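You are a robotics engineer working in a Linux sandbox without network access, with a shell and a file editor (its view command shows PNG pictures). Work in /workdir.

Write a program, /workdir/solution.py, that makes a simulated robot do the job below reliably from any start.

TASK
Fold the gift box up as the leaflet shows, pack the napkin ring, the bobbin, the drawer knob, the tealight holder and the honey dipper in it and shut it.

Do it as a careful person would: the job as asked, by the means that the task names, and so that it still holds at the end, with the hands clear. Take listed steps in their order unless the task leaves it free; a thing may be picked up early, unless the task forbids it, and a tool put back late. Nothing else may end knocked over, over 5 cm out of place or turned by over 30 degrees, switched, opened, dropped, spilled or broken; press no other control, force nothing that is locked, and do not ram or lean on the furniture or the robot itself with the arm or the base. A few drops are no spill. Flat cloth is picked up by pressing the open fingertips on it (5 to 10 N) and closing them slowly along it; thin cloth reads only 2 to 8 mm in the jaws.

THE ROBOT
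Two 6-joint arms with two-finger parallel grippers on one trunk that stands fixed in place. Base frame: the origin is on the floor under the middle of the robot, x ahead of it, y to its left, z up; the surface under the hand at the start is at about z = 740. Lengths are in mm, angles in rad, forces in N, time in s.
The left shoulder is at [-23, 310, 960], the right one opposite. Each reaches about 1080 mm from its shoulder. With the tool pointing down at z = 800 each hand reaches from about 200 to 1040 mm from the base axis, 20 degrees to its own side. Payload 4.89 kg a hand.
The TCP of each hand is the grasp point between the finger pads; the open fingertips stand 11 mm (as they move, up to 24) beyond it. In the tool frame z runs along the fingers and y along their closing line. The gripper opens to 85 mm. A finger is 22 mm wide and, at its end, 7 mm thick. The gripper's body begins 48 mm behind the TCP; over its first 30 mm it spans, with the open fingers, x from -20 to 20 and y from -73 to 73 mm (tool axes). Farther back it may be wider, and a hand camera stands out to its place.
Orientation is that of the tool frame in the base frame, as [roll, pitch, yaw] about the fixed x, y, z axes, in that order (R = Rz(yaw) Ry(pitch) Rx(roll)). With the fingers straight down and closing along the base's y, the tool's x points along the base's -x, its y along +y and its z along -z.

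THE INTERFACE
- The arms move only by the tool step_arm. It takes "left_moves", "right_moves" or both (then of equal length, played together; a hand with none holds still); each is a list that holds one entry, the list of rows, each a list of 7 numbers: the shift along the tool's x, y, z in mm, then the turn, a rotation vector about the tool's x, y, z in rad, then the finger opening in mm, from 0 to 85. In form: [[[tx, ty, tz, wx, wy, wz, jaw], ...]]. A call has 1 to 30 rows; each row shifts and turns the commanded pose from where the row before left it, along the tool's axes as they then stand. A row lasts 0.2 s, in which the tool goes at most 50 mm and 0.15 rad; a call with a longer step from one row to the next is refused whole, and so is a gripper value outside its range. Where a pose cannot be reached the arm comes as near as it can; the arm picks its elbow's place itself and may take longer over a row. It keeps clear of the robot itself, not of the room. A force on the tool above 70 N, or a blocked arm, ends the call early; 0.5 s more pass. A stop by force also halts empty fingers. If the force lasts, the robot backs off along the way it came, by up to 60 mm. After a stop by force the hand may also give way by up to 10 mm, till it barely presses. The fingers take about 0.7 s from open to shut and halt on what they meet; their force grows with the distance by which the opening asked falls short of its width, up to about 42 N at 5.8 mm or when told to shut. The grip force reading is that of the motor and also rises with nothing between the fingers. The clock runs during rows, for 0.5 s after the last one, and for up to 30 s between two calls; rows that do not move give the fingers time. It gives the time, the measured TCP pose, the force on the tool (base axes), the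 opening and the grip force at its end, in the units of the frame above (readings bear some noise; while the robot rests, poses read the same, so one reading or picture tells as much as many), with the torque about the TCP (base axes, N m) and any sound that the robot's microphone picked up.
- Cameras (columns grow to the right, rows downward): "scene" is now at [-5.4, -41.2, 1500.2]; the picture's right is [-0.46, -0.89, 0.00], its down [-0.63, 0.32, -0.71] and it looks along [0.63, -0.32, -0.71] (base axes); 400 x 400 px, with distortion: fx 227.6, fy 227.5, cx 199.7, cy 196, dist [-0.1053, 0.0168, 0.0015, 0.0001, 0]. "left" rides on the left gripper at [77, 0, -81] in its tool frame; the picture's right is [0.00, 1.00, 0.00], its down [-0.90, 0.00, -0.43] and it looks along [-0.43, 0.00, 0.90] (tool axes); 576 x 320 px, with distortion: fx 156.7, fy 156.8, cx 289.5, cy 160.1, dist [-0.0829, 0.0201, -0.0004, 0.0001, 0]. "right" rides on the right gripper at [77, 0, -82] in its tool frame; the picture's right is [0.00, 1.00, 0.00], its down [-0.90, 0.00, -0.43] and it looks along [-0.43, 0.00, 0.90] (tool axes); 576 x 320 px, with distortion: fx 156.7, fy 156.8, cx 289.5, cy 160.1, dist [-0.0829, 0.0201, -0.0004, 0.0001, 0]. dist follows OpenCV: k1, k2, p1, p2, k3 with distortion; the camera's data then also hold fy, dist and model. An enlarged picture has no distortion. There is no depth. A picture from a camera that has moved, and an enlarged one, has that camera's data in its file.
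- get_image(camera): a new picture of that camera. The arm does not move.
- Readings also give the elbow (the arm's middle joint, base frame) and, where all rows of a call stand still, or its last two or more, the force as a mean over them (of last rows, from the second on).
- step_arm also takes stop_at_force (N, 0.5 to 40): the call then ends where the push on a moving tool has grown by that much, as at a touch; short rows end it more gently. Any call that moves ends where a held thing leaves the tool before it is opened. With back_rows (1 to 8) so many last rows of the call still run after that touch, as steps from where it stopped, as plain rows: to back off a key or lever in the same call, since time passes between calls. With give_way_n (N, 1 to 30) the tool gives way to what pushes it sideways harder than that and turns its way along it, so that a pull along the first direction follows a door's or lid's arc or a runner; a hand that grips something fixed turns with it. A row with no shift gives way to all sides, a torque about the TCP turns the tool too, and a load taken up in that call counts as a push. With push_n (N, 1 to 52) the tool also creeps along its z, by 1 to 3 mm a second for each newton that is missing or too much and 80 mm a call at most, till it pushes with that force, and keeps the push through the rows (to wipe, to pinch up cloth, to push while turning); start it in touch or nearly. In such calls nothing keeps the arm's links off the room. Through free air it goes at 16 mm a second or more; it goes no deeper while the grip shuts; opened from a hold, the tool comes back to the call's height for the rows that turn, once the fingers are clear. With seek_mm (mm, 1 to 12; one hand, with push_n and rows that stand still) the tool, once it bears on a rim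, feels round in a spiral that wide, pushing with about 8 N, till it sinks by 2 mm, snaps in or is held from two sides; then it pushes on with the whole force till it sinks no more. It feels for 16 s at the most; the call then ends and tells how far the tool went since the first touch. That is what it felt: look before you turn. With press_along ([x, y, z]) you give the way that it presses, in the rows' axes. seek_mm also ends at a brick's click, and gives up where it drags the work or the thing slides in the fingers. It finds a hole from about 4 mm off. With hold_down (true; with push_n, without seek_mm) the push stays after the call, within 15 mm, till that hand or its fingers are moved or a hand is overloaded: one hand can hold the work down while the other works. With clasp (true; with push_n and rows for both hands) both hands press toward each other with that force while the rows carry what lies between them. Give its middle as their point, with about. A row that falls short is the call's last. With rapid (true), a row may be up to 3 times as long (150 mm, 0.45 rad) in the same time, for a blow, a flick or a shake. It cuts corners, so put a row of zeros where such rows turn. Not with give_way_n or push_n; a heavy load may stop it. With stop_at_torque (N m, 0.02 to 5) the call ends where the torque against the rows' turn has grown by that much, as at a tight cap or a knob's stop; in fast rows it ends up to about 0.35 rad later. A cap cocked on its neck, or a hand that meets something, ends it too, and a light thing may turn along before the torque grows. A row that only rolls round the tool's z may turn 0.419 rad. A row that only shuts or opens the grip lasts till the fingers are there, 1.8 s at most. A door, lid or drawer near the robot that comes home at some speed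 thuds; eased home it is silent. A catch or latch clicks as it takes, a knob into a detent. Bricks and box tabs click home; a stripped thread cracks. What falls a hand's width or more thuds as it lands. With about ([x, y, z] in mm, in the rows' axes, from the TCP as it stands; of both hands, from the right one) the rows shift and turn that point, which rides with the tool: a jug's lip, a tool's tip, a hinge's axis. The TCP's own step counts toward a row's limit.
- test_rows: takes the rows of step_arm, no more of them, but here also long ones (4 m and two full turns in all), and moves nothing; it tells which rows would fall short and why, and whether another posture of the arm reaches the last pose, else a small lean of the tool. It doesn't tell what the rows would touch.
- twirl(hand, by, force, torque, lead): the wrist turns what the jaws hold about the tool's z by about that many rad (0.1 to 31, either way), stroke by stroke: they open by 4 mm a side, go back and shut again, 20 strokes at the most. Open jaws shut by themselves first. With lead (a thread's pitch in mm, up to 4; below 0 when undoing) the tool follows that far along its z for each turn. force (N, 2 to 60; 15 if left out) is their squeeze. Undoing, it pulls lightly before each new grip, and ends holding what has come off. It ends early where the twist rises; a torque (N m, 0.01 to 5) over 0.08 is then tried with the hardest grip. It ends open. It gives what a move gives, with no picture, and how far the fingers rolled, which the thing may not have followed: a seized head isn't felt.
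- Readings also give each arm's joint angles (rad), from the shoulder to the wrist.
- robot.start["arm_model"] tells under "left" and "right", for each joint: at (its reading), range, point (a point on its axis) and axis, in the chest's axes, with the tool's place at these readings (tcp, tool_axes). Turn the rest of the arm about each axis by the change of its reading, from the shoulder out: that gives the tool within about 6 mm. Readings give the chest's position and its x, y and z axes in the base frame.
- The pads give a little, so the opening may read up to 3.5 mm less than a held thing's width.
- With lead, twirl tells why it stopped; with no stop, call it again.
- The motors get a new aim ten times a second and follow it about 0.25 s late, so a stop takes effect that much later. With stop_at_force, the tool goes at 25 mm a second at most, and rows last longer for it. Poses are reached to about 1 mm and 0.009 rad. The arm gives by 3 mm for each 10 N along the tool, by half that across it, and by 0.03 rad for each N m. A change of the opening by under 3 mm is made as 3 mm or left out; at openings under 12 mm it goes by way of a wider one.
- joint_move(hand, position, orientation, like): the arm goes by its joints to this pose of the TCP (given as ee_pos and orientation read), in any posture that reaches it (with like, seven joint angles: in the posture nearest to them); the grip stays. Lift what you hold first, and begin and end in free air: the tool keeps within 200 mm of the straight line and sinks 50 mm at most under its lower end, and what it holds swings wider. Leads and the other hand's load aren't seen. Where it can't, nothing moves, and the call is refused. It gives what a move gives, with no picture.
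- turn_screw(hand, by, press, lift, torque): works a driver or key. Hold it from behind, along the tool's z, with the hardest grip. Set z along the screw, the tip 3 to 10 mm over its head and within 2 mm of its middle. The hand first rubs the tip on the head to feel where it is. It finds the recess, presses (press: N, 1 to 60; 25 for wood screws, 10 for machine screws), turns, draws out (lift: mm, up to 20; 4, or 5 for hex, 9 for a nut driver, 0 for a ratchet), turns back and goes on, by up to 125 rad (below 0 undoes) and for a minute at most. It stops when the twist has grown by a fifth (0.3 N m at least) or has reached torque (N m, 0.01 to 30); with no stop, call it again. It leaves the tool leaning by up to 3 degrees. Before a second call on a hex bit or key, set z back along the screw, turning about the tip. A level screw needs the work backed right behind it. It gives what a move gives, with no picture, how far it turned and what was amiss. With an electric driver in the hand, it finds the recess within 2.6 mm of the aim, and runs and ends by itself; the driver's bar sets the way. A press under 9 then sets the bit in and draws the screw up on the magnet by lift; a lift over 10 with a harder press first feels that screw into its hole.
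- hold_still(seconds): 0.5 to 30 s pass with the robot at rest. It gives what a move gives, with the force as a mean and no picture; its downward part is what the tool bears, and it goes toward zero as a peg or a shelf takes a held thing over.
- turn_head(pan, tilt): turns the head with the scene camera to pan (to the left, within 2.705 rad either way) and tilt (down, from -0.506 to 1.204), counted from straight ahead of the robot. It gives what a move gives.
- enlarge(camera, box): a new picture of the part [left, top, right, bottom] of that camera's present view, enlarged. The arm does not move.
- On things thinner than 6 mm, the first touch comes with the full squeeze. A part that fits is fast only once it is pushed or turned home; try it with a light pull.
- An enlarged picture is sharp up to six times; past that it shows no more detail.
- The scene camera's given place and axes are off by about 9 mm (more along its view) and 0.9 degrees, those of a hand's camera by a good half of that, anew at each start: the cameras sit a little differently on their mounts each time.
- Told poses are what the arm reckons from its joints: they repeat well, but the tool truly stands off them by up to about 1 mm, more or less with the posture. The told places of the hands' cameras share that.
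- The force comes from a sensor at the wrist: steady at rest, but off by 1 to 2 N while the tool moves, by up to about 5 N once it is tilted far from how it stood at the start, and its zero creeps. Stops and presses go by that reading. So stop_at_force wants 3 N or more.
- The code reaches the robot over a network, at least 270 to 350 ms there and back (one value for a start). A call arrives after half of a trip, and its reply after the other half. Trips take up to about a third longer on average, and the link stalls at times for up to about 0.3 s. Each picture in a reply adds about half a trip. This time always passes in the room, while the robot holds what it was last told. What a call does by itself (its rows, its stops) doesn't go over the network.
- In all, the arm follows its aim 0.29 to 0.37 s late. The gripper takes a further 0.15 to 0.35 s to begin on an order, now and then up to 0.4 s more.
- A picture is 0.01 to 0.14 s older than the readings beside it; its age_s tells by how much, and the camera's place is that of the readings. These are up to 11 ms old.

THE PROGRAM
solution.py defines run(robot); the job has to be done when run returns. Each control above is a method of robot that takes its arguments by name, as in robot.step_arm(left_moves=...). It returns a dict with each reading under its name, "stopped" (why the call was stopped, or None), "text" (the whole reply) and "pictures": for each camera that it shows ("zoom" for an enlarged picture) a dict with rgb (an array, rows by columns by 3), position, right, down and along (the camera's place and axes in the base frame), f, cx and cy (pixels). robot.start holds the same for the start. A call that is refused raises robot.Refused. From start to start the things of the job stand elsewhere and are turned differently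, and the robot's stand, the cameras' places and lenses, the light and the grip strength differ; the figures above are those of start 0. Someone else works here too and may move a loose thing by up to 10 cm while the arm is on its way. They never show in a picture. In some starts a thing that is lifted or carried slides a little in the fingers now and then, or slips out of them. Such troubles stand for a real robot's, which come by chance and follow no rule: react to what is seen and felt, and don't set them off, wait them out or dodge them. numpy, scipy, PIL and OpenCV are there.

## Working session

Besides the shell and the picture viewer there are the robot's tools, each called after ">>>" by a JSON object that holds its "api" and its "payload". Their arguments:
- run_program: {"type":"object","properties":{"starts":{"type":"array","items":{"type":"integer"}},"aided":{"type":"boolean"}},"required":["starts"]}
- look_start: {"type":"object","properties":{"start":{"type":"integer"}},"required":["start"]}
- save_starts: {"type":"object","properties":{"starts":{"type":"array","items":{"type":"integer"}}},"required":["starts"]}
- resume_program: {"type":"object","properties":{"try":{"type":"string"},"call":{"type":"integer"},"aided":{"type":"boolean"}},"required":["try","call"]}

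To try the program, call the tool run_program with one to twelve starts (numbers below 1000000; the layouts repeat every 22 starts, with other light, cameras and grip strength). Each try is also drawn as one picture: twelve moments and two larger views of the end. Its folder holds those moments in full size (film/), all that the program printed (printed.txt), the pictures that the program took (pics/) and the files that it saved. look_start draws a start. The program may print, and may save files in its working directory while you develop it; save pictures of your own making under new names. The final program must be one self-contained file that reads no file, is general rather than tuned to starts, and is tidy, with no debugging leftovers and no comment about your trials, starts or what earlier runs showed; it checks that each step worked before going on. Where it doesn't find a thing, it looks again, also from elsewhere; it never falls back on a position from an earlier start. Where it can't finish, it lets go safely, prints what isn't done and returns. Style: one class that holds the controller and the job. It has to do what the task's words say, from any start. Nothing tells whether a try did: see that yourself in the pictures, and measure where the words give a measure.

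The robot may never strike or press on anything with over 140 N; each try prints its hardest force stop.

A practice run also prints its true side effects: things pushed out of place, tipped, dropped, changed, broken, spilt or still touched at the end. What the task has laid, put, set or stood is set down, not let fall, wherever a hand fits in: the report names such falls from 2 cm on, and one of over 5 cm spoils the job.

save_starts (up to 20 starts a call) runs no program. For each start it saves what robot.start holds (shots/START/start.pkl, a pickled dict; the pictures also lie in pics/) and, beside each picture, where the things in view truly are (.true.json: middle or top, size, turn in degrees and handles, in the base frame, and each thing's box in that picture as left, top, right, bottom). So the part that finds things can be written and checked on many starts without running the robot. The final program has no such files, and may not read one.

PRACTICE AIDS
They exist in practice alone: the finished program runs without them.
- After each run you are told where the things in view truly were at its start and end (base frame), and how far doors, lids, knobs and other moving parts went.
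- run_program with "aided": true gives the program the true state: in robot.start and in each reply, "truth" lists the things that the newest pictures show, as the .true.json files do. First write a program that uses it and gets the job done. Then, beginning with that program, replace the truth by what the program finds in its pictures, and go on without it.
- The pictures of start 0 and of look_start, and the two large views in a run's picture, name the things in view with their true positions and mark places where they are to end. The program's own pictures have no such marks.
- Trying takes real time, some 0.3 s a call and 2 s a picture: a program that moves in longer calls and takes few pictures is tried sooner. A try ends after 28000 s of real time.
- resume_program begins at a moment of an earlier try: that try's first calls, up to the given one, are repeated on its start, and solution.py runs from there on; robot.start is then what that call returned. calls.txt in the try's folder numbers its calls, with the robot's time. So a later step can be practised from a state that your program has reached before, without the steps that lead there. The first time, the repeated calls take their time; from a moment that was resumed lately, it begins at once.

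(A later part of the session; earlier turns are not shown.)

```bash
cd /workdir/src; cat a_head.py b_motion.py
```

```text
"""Folds a mailer box from its flat blank, packs five wooden things in it and shuts it.

Lengths are in mm. The box's frame has its origin under the middle of the base, x toward the right
side (away from the robot), y toward the lid and z up. A pose is (TCP, tool axes, opening).
"""
import functools
import itertools
import re

import cv2
import numpy as np
from scipy.optimize import linear_sum_assignment
from scipy.spatial.transform import Rotation

HANDS = ("left", "right")
OTHER = {"left": "right", "right": "left"}
SIDE = {"left": -1, "right": 1}
X, Y, UP = np.eye(3)
JOINT_LOW = np.array([-2.967, -1.658, 0.035, -1.152, 0.3, -3.054])
JOINT_HIGH = np.array([2.967, 1.955, 2.862, 4.765, 2.85, 3.054])
TIP = 23.8      # from the TCP to the end of the shut fingers
CARD = 3.0
CAMERA, SIGHT = np.array([77, 0, -81]), np.array([-0.1, 0, 0.995])    # a hand's camera and the middle of its clear view
FRAMING = {"left": [60, 0, 516, 253], "right": [60, 0, 516, 253], "scene": [20, 20, 380, 380]}
# The views of the flat blank for each hand: where along it, from how far, which way, and the way of the picture's width.
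SURVEY = ((90, 400, (0, 0, -1), (0, 1, 0)), (-120, 330, (0, 0, -1), (0, -1, 0)), (100, 230, (0.5, 0, -1), (0, -1, 0)))


def mirrored(outline):
    return [(-x, y) for x, y in outline]


def symmetric(half):
    return half + mirrored(half)[::-1]


# The blank: for each panel its parent, a point of its crease, the way it lies from there, and its outline.
FRONT_EAR = [(100.2, -98), (100.2, -158.3), (132.6, -158.3), (142.7, -139), (142.7, -98)]
BACK_EAR = [(100.2, 98), (100.2, 154), (132.6, 154), (142.7, 134.5), (142.7, 98)]
WALL = [(96.5, -98), (144.6, -98), (144.6, 98), (96.5, 98)]
WING = [(92, 156), (107, 162.5), (121, 177), (132.2, 199.5), (132.2, 321.5), (92, 336.5)]
PANELS = {
    "base": (None, (0, 0), (0, 1), symmetric([(96.5, -101.7), (96.5, 101.7)])),
    "right side": ("base", (96.5, 0), (1, 0), WALL),
    "left side": ("base", (-96.5, 0), (-1, 0), mirrored(WALL)),
    "right front ear": ("right side", (120, -98), (0, -1), FRONT_EAR),
    "left front ear": ("left side", (-120, -98), (0, -1), mirrored(FRONT_EAR)),
    "right back ear": ("right side", (120, 98), (0, 1), BACK_EAR),
    "left back ear": ("left side", (-120, 98), (0, 1), mirrored(BACK_EAR)),
    "front wall": ("base", (0, -101.7), (0, -1), symmetric([(96.5, -101.7), (96.5, -149.5)])),
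    "wall top": ("front wall", (0, -149.5), (0, -1), symmetric([(93.5, -149.5), (93.5, -156.2)])),
    "inner wall": ("wall top", (0, -156.2), (0, -1), symmetric([(93.5, -156.2), (91.4, -202.8)])),
    "back wall": ("base", (0, 101.7), (0, 1), symmetric([(96.5, 101.7), (96.5, 149.6)])),
    "lid": ("back wall", (0, 149.6), (0, 1), symmetric([(92, 149.6), (92, 342.6)])),
    "right lid wing": ("lid", (92, 250), (1, 0), WING),
    "left lid wing": ("lid", (-92, 250), (-1, 0), mirrored(WING)),
    "lid flap": ("lid", (0, 342.6), (0, 1), symmetric([(87, 342.6), (76.5, 383)])),
}
# The things to pack, in that order: length, width, brightness and warmth of colour, and the place for each in the box.
THINGS = {"honey dipper": (123, 23, 310, 0.19), "tealight holder": (55, 55, 350, 0.18), "napkin ring": (44, 44, 235, 0.26),
          "bobbin": (33, 33, 450, 0.11), "drawer knob": (34, 34, 215, 0.12)}
SLOTS = {"honey dipper": (0, 64), "tealight holder": (-42, 10), "napkin ring": (42, 12), "bobbin": (-28, -46), "drawer knob": (36, -44)}

# Where the holding hand may press, by the part of the box.
BASE_SPOTS = list(itertools.product((-50, -20, 20, 50), (-70, -25, 25, 70)))
REAR_SPOTS = list(itertools.product((-40, 0, 40), (20, 50, 75)))
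FRONT_SPOTS = list(itertools.product((-40, 0, 40), (-45, -15)))
LID_SPOTS = list(itertools.product((-50, -20, 20, 50), (185, 225, 265, 305)))


class Trouble(Exception):
    """A step could not be done."""


def unit(v):
    v = np.asarray(v, float)
    return v / np.linalg.norm(v, axis=-1, keepdims=True)


def sin(degrees):
    return np.sin(np.radians(degrees))


def cos(degrees):
    return np.cos(np.radians(degrees))


def level(heading):
    return np.array([cos(heading), sin(heading), 0])


def heading_of(v):
    return np.degrees(np.arctan2(v[1], v[0]))


def wrapped(degrees):
    return (degrees + 180) % 360 - 180


def turn(axis, degrees):
    return Rotation.from_rotvec(np.asarray(axis, float) * np.radians(degrees)).as_matrix()


def tool_axes(z, x=None, y=None):
    """Tool axes with the fingers along z, and x or y as near as can be to the one given."""
    z = unit(z)
    x = unit(np.cross(y, z)) if x is None else unit(x - z * (x @ z))
    return np.column_stack([x, np.cross(z, x), z])


def leaning(heading, tilt, spin=0):
    """Tool axes for a hand that leans toward a heading; at spin 0 its camera is on top."""
    toward = level(heading)
    return tool_axes(-cos(tilt) * UP - sin(tilt) * toward, x=sin(tilt) * UP - cos(tilt) * toward) @ turn(UP, spin)


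def tip_length(jaw):
    return np.interp(jaw, [0, 20, 40, 60, 72, 85], [TIP, 24.1, 22.7, 18.9, 15.5, 10.8])


def touching(point, axes, way=-UP):
    """The pose in which the shut fingers' foremost edge, seen along way, is at the point."""
    corner = axes @ (np.clip(5 * way @ axes, -1, 1) * [11, 7, 0] + [0, 0, TIP])
    return point - corner, axes, 0


def contact(pose):
    """Where shut fingers in this pose touch a level face."""
    return 2 * pose[0] - touching(pose[0], pose[1])[0]


def shifted(pose, shift):
    return (pose[0] + shift, *pose[1:])


def hover(pose, height=75):
    """The pose lifted until the fingertips are that high over the table."""
    place, axes, jaw = pose
    tip = place[2] + tip_length(jaw) * axes[2, 2] - 11 * abs(axes[2, 0]) - (7 + jaw / 2) * abs(axes[2, 1])
    return shifted(pose, max(0, height - tip) * UP)


def crease_of(name, folds=None, along=0):
    """A point of a panel's crease, the way the panel lies when unfolded and the way it folds to."""
    parent, point, way, _ = PANELS[name]
    rotation, shift = panel_frames(folds or {})[parent]
    point = np.array([*point + along * np.abs(way[::-1]), CARD / 2])
    return rotation @ point + shift, rotation @ [*way, 0], rotation @ UP


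def pushing(crease, radius, angles, axes):
    """Poses in which shut fingers bear on a panel's outer face as it stands at these angles."""
    point, out, up = crease
    normals = [cos(a) * up - sin(a) * out for a in angles]
    return [touching(point + radius * (cos(a) * out + sin(a) * up) - CARD / 2 * normal, axes, normal)
            for a, normal in zip(angles, normals)]


def beside(crease, axes, far, high):
    """The pose of upright shut fingers whose inner lower edge is so far out from a crease and so high."""
    return crease[0] + crease[1] * (far + 11) + UP * (high + TIP), axes, 0


def between(start, poses, step):
    """The poses with others between them, so that no row is longer than step."""
    path = []
    for pose in poses:
        twist = Rotation.from_matrix(start[1].T @ pose[1]).as_rotvec()
        rows = max(1, int(np.ceil(max(np.linalg.norm(pose[0] - start[0]) / step, np.linalg.norm(twist) / 0.14))))
        for k in np.arange(1, rows + 1) / rows:
            path.append((start[0] + k * (pose[0] - start[0]), start[1] @ Rotation.from_rotvec(k * twist).as_matrix(), pose[2]))
        start = pose
    return path


def panel_frames(folds):
    """For each panel the turn and shift that take it from the flat blank to its place in the box's frame."""
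    frames = {None: (np.eye(3), np.zeros(3))}
    for name, (parent, crease, way, _) in PANELS.items():
        rotation, shift = frames[parent]
        own = turn([way[1], -way[0], 0], folds.get(name, 0))
        crease = np.array([*crease, CARD / 2])
        frames[name] = rotation @ own, shift + rotation @ (crease - own @ crease)
    return frames


def outline_of(name, frames, height=CARD / 2):
    rotation, shift = frames[name]
    return np.array([(x, y, height) for x, y in PANELS[name][3]]) @ rotation.T + shift


def shoulder(hand):
    return np.array([60.0, -420.0 * SIDE[hand], 960.0])


def joints_for(hand, poses):
    """Joint angles with the elbow up for each pose; NaN where it is out of reach."""
    side = SIDE[hand]
    place, axes = np.array([p[0] for p in poses]), np.array([p[1] for p in poses])
    along = axes[:, :, 2]
    wrist = place - 242 * along - shoulder(hand)
    with np.errstate(invalid="ignore"):
        pan = np.arctan2(wrist[:, 1], wrist[:, 0]) - np.arcsin(134 * side / np.hypot(wrist[:, 0], wrist[:, 1]))
        out = np.outer(np.cos(pan), X) + np.outer(np.sin(pan), Y)
        across = np.cross(UP, out)
        link = unit(np.cross(along, across))
        far, high = ((wrist - 100 * link) * out).sum(1), (wrist - 100 * link)[:, 2]
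        elbow = np.arccos((far ** 2 + high ** 2 - 425 ** 2 - 392 ** 2) / (2 * 425 * 392))
    lift = np.arctan2(far, high) - np.arctan2(392 * np.sin(elbow), 425 + 392 * np.cos(elbow))
    pitch = (lift + elbow + np.arctan2(link[:, 2], (link * out).sum(1)) + 1.3) % (2 * np.pi) - 1.3
    yaw = np.arccos(np.clip(side * (along * across).sum(1), -1, 1))
    roll = side * np.arctan2((link * axes[:, :, 1]).sum(1), -(link * axes[:, :, 0]).sum(1))
    return np.column_stack([side * pan, lift, elbow, pitch, yaw, roll])


RADII = np.array([60, 50, 55, 38, 40, 40, 40, 40, 27, 24, 19, 16, 16, 11, 11], float)
GRIPPER, FINGERS = 7, 13    # where these parts begin among an arm's capsules


def arm_shape(hand, q, jaw=0):
    """TCP, tool axes and the ends of the capsules that enclose the arm, for each row of joint angles."""
    side, q = SIDE[hand], np.atleast_2d(q)[:, :, None]
    out = np.cos(side * q[:, 0]) * X + np.sin(side * q[:, 0]) * Y
    across = side * np.cross(UP, out)
    upper, fore = (np.sin(a) * out + np.cos(a) * UP for a in (q[:, 1], q[:, 1] + q[:, 2]))
    pitch = q[:, 3] - q[:, 1] - q[:, 2]
    link = np.cos(pitch) * out + np.sin(pitch) * UP
    z = np.cos(q[:, 4]) * across + np.sin(q[:, 4]) * (np.sin(pitch) * out - np.cos(pitch) * UP)
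    x = side * np.cross(link, z) * np.sin(q[:, 5]) - link * np.cos(q[:, 5])
    y = np.cross(z, x)
    root = shoulder(hand) + 138 * across
    elbow = root - 131 * across + 425 * upper
    first = elbow + 392 * fore
    second = first + 127 * across
    wrist = second + 100 * link
    tcp = wrist + 242 * z
    half, tip = np.reshape(jaw, (-1, 1)) / 2, np.reshape(tip_length(jaw), (-1, 1))

    def at(a, b, c):
        return tcp + a * x + b * y + c * z
    ends = [(root - 100 * across, root + 20 * across), (root, root + 400 * upper),
            (elbow + 20 * across, elbow + 140 * across), (elbow, first), (first - 20 * across, second),
            (second - 10 * link, wrist + 10 * link), (wrist - 20 * z, wrist + 100 * z),
            (at(0, 0, -142), at(0, 0, -88)), (at(45, 0, -108), at(81, 0, -99)),
            (at(-38, -12, -106), at(-38, 12, -106)), (at(0, -47, -66), at(0, 47, -66))]
    ends += [(at(0, k * (half + 14), tip - 47), at(0, k * (48 + half / 4), -62)) for k in (-1, 1)]
    ends += [(at(0, k * (half + 1), tip - 10), at(0, k * (half + 6), tip - 40)) for k in (-1, 1)]
    return tcp, np.stack([x, y, z], -1), np.array(ends).transpose(2, 0, 1, 3)


def gaps(ends, radii, others, other_radii):
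    """Least gap between two sets of capsules, (..., n, 2, 3) and (..., m, 2, 3)."""
    a, b = ends[..., :, None, :, :], others[..., None, :, :, :]
    u, v, w = a[..., 1, :] - a[..., 0, :], b[..., 1, :] - b[..., 0, :], a[..., 0, :] - b[..., 0, :]
    uu, vv, uv, uw, vw = (np.einsum("...i,...i", p, q) for p, q in ((u, u), (v, v), (u, v), (u, w), (v, w)))
    s = np.clip((uv * vw - uw * vv) / (uu * vv - uv * uv + 1e-3), 0, 1)
    t = np.clip((uv * s + vw) / (vv + 1e-6), 0, 1)
    s = np.clip((uv * t - uw) / (uu + 1e-6), 0, 1)
    apart = np.linalg.norm(w + u * s[..., None] - v * t[..., None], axis=-1)
    return (apart - radii[:, None] - other_radii).min((-1, -2))




def joint_course(hand, stops):
    """Joint angles, row by row, through joint-space stops, easing in and out of each leg."""
    rows = []
    for a, b in zip(stops, stops[1:]):
        tcp, axes, _ = arm_shape(hand, np.linspace(a, b, 9))
        twist = Rotation.from_matrix(axes[:-1].transpose(0, 2, 1) @ axes[1:]).magnitude().max()
        span = 8 * max(np.linalg.norm(np.diff(tcp, axis=0), axis=1).max() / 100, twist / 0.42)
        count = int(np.ceil(max(1.25 * span, np.sqrt(4 * span), 1)))
        speed = np.minimum(1, 5 * np.minimum(np.arange(count) + 0.5, np.arange(count)[::-1] + 0.5) / count)
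        rows += list(a + np.outer(np.cumsum(speed) / speed.sum(), b - a))
    return np.array(rows)


LOOKING = [leaning(*angles) for angles in itertools.product(range(0, 360, 30), (0, 15, 30, 45, 60), range(0, 360, 45))]
HOLDING = [leaning(*angles) for angles in itertools.product(range(0, 360, 20), (25, 35, 45), (0, 35, -35, 90, -90, 180))]




class GiftBoxJob:
    """The controller of both arms, what it knows of the table, and the job."""

    def __init__(self, robot):
        self.robot = robot
        self.reading = robot.start
        self.origin, self.axes = 740 * UP, np.eye(3)
        self.folds = dict.fromkeys(PANELS, 0.0)
        self.aim = {hand: self.base_pose(hand) for hand in HANDS}
        self.holder = None
        self.mounts = {camera: np.zeros(6) for camera in (*HANDS, "scene")}
        self.edge, self.top, self.clutter = None, None, None
        self.things = {}
        self.clicks = 0

    # ----- readings and moves -----

    def to_base(self, pose):
        return self.origin + self.axes @ pose[0], self.axes @ pose[1], pose[2]

    def to_box(self, pose):
        return (pose[0] - self.origin) @ self.axes, self.axes.T @ pose[1], pose[2]

    def base_pose(self, hand):
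        axes = Rotation.from_euler("xyz", self.reading[hand + "_orientation"]).as_matrix()
        return np.array(self.reading[hand + "_ee_pos"]), axes, float(np.clip(self.reading[hand + "_opening"], 0, 85))

    def pose(self, hand):
        return self.to_box(self.base_pose(hand))

    def aimed(self, hand):
        return self.to_box(self.aim[hand])

    def force(self, hand):
        return self.reading[hand + "_wrist_force"] @ self.axes

    def joints(self, hand, poses=None):
        return joints_for(hand, [self.to_base(pose) for pose in poses or [self.pose(hand)]])

    def resync(self, hand):
        self.aim[hand] = (*self.base_pose(hand)[:2], self.aim[hand][2])

    def call(self, control, **arguments):
        reply = getattr(self.robot, control)(**arguments)
        if "left_ee_pos" in reply:
            self.reading = reply
        self.clicks += reply["text"].count("click")
        return reply

    def play(self, paths, **options):
        """Sends one row for each pose of each hand's path; returns why the robot stopped, if it did."""
        length = max(map(len, paths.values()))
        paths = {hand: path + path[-1:] * (length - len(path)) for hand, path in paths.items()}
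        if self.holder in paths:
            self.holder = None
        first = 0
        while first < length:
            moves = {}
            for hand, path in paths.items():
                rows = []
                for pose in map(self.to_base, path[first:first + 30]):
                    place, axes, _ = self.aim[hand]
                    twist = Rotation.from_matrix(axes.T @ pose[1]).as_rotvec()
                    rows.append([float(v) for v in (*(pose[0] - place) @ axes, *twist, pose[2])])
                    self.aim[hand] = pose
                moves[hand + "_moves"] = [rows]
            reply = self.call("step_arm", **moves, **options)
            stop, short = reply["stopped"], re.search("out of reach|f[ae]ll short", reply["text"])
            if not stop and not short:
                first += 30
                continue
            for hand in paths:
                self.resync(hand)
            if short:
                raise Trouble("a hand could not reach its place")
            if "left the tool" not in stop or options.get("rapid"):
                return stop
            first += int(re.search(r"row (\d+)", stop)[1]) - 1
            for hand, path in paths.items():
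                lead = between(self.aimed(hand), [path[first]], 12)[:-1]
                if lead:
                    self.play({hand: lead})
        return None

    def stroke(self, hand, *legs, **options):
        """Moves a hand along legs, each the longest row and then the poses to go through."""
        path = [self.aimed(hand)]
        for step, *poses in legs:
            path += between(path[-1], poses, step)
        return self.play({hand: path[1:]}, **options)

    # ----- keeping clear -----

    def obstacles(self, *states, without=None):
        """Capsules around the things and along the edges of raised panels, also in further states of the folds."""
        ends = [np.zeros((2, 3))]
        for state in ({}, *states):
            frames = panel_frames({**self.folds, **state})
            for name in PANELS:
                corners = outline_of(name, frames)
                if corners[:, 2].max() > 8:
                    corners = corners @ self.axes.T + self.origin
                    ends += list(np.stack([corners, np.roll(corners, 1, 0)], 1))
                    if name == "lid":
                        ends += [corners[[0, 2]], corners[[1, 3]]]
        capsules = [(edge, 2) for edge in np.unique(np.round(ends), axis=0)]
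        capsules += [capsule_of(name, *place) for name, place in self.things.items() if name != without]
        return np.array([c[0] for c in capsules]), np.array([c[1] for c in capsules])

    def room(self, q, ends, obstacles=None):
        """How far each posture stays from joint stops, the arm itself, its stand, the table and what is on it."""
        high = ends[..., 2] - self.origin[2]
        stand = np.maximum(ends[..., 0] - 160, ends[..., 2] - 797) - RADII[:, None]
        rooms = [400 * np.minimum(q - JOINT_LOW, JOINT_HIGH - q).min(1), 100 * q[:, 2] - 10,
                 stand[:, 3:].min((1, 2)), (high - RADII[:, None])[:, :FINGERS - 2].min((1, 2)),
                 gaps(ends[:, 6:11], RADII[6:11], ends[:, [0, 1, 3]], RADII[[0, 1, 3]])]
        if self.clutter is not None:
            away = sample(self.clutter, cell_of(np.nan_to_num(ends)).reshape(len(q), -1, 2), 500).reshape(high.shape)
            rooms.append((np.maximum(0.87 * away + 0.5 * np.maximum(high - 30, 0), high - 330) - RADII[:, None]).min((1, 2)))
        if obstacles is not None:
            rooms.append(gaps(ends[:, GRIPPER:], RADII[GRIPPER:], *obstacles))
        return np.nan_to_num(np.min(rooms, 0), nan=-99)

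    def postures(self, hand, poses, obstacles=None):
        """Joint angles, shape and room of an arm for each pose."""
        q = self.joints(hand, poses)
        shapes = arm_shape(hand, q, [pose[2] for pose in poses])[2]
        return q, shapes, self.room(q, shapes, obstacles)

    def workable(self, hand, ways, obstacles=None):
        """For each way (a list of poses) that a hand can follow: its index, shapes, room and the travel to its start."""
        found, now = [], self.joints(hand)[0]
        q, shapes, rooms = self.postures(hand, [pose for way in ways for pose in way], obstacles)
        for index, rows in enumerate(np.split(np.arange(len(q)), np.cumsum([len(way) for way in ways])[:-1])):
            if rooms[rows].min() > 0 and np.abs(np.diff(q[rows], axis=0)).max(initial=0) < 2:
                found.append((index, shapes[rows], rooms[rows].min(), np.abs(q[rows[0]] - now).max()))
        return found

    def choose(self, ways, costs=None, hands=HANDS, obstacles=None):
        """The hand and the way of working alone that leave the most room for the least cost and travel."""
        scores = [(min(room, 24) - effort - (0 if costs is None else costs[index]), hand, index)
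                  for hand in hands for index, _, room, effort in self.workable(hand, ways, obstacles)]
        if not scores:
            raise Trouble("neither hand can work there")
        return max(scores)[1:]

    def is_free(self, courses, standing, jaws, obstacles):
        """Whether the hands can follow these courses at the same time while the rest stand as given."""
        length = max(map(len, courses.values()))
        shapes, least = {}, []
        for hand in HANDS:
            q = np.vstack([standing[hand], *courses.get(hand, [])])
            q = np.column_stack([np.interp(np.arange(0, length + 0.1, 1 / 3), range(len(q)), c) for c in q.T])
            shapes[hand] = arm_shape(hand, q, jaws[hand])[2]
            if hand in courses:
                tips = shapes[hand][:, FINGERS:, 0, 2].min(1) - self.origin[2] - 45
                least.append(np.minimum(self.room(q, shapes[hand], obstacles), tips))
        least.append(gaps(shapes["left"], RADII, shapes["right"], RADII) - 20)
        return all(room.min() >= min(14, room[0] - 2, room[-1] - 2) for room in least)

    def route(self, hand, standing, goal, jaws, obstacles):
        """A free course for one hand, straight or by way of one other posture."""
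        start = standing[hand]
        middle = (start + goal) / 2
        ways = [[start, goal]]
        for back, pan, blend in itertools.product((0.2, 0.45, 0.8), (0, -0.3, -0.7, 0.3), (middle, start, goal)):
            ways.append([start, np.r_[(middle + [pan, -back, 0.3 * back, -0.7 * back, 0, 0])[:5], blend[5]], goal])
        for way in ways:
            course = joint_course(hand, way)
            if self.is_free({hand: course}, standing, jaws, obstacles):
                return course
        return None

    def resting(self, hand):
        """A pose high on the hand's own side, out of the other hand's way."""
        return self.to_box((np.array([400, -560.0 * SIDE[hand], 1130]), tool_axes(-UP, y=Y), self.aim[hand][2]))

    def travel(self, goals):
        """Takes hands through free air to their goal poses, together where they can."""
        if self.holder in goals:
            self.let_go()
        obstacles = self.obstacles()
        jaws = {hand: max(self.aim[hand][2], goals.get(hand, self.aim[hand])[2]) for hand in HANDS}
        start = {hand: self.joints(hand)[0] for hand in HANDS}
        ends = {hand: self.joints(hand, [pose])[0] for hand, pose in goals.items()}
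        if any(np.isnan(q).any() for q in ends.values()):
            raise Trouble("a place is out of reach")
        stages = [{hand: joint_course(hand, [start[hand], q]) for hand, q in ends.items()}]
        if not self.is_free(stages[0], start, jaws, obstacles) or self.meet({**start, **ends}, jaws):
            orders = [[(hand, ends[hand]) for hand in order] for order in itertools.permutations(ends)]
            for hand in HANDS:
                if hand != self.holder and OTHER[hand] in ends:
                    aside = (hand, self.joints(hand, [self.resting(hand)])[0])
                    orders.append([aside, (OTHER[hand], ends[OTHER[hand]])] + [(hand, ends.get(hand))] * (hand in ends))
            for order in orders:
                standing, stages = dict(start), []
                for hand, q in order:
                    course = self.route(hand, standing, q, jaws, obstacles)
                    standing[hand] = q
                    if course is None or self.meet(standing, jaws):
                        break
                    stages.append({hand: course})
                else:
                    break
            else:
                raise Trouble("there is no free way for the arms")
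        for stage in stages:
            paths = {}
            for hand, course in stage.items():
                tcp, axes, _ = arm_shape(hand, np.vstack([course, course[-1]]))
                paths[hand] = [self.to_box((*pose, goals.get(hand, self.aim[hand])[2])) for pose in zip(tcp, axes)]
            stop = self.play(paths, rapid=True)
            if stop:
                raise Trouble("a move was stopped: " + stop)
            for hand in stage:
                if np.linalg.norm(self.base_pose(hand)[0] - self.aim[hand][0]) > 2:
                    self.resync(hand)

    @staticmethod
    def meet(standing, jaws):
        left, right = (arm_shape(hand, standing[hand], jaws[hand])[2] for hand in HANDS)
        return gaps(left, RADII, right, RADII)[0] < 0

    # ----- one hand holds, the other works -----

    def let_go(self):
        hand = self.holder
        if hand:
            self.resync(hand)
            self.stroke(hand, (30, hover(self.aimed(hand), 85)))
            self.resync(hand)

    def press(self, hand, force):
        along = [float(v) for v in -UP @ self.aim[hand][1]]
        self.play({hand: [self.aimed(hand)] * 3}, push_n=force, hold_down=True, press_along=along)
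        self.resync(hand)
        self.holder = hand
        if self.force(hand)[2] < 0.5 * force - 4:
            raise Trouble("the holding hand found nothing to press on")

    def plan(self, ways, costs, spots, sweeps):
        """Chooses a hand, a way for it to work (a list of poses) and a pose for the other hand to hold the box in."""
        best, obstacles = (0, None), self.obstacles(*sweeps)
        holds = [touching(np.array([*spot, CARD]), axes) for spot in spots for axes in HOLDING]
        for hand in HANDS:
            works, other = self.workable(hand, ways), OTHER[hand]
            q, shape, room = self.postures(other, holds)
            _, above, room_above = self.postures(other, [hover(pose, 85) for pose in holds])
            keep = np.flatnonzero(np.minimum(room, room_above) > 0)
            if not works or not len(keep):
                continue
            room = np.min([room[keep], room_above[keep], self.room(q[keep], shape[keep], obstacles) + 8], 0)
            effort = np.abs(q[keep] - self.joints(other)).max(1)
            for index, work, work_room, work_effort in works:
                worth = 100 - effort - work_effort - costs[index]
                hopeful = np.flatnonzero((room > 0) & (worth + np.minimum(room, min(work_room, 24)) > best[0] + 0.5))
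                if not len(hopeful):
                    continue
                apart = np.minimum(gaps(shape[keep[hopeful], None], RADII, work[None], RADII).min(1),
                                   gaps(above[keep[hopeful]], RADII, work[:1], RADII))
                least = np.minimum(np.minimum(room[hopeful], apart - 6), min(work_room, 24))
                score = np.where(least > 0, worth[hopeful] + least, 0)
                if score.max() > best[0]:
                    best = (score.max(), (hand, index, holds[keep[hopeful[score.argmax()]]]))
                    self.note = least[score.argmax()]
        if best[1] is None:
            raise Trouble("the two hands find no room to work together")
        return best[1]

    def approach(self, move):
        """Makes a move to the box, again for as long as the box turns out to be elsewhere; returns what the move does."""
        for _ in range(4):
            result, before = move(), self.corners()
            if not self.has_moved():
                return result
            self.inspect()
            if np.linalg.norm(self.corners() - before, axis=1).max() < 4:
                return move()
        raise Trouble("the box does not stay in its place")

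    def set_up(self, way, options, spots, force, sweeps=(), cost=lambda option: 0):
        """Puts one hand down on the box and the other at the start of way(option); returns that hand and option."""
        ways = [way(option) for option in options]

        def move():
            hand, index, hold = self.plan(ways, [cost(option) for option in options], spots, sweeps)
            self.travel({hand: ways[index][0], OTHER[hand]: hover(hold, 85)})
            return hand, options[index], hold
        hand, option, hold = self.approach(move)
        self.stroke(OTHER[hand], (40, hover(hold, 70), shifted(hold, 14 * UP)), (10, shifted(hold, 2 * UP)))
        self.S('over hold'); self.press(OTHER[hand], force); self.S('held %s' % (contact(self.pose(OTHER[hand])) - contact(hold)))
        return hand, option
```

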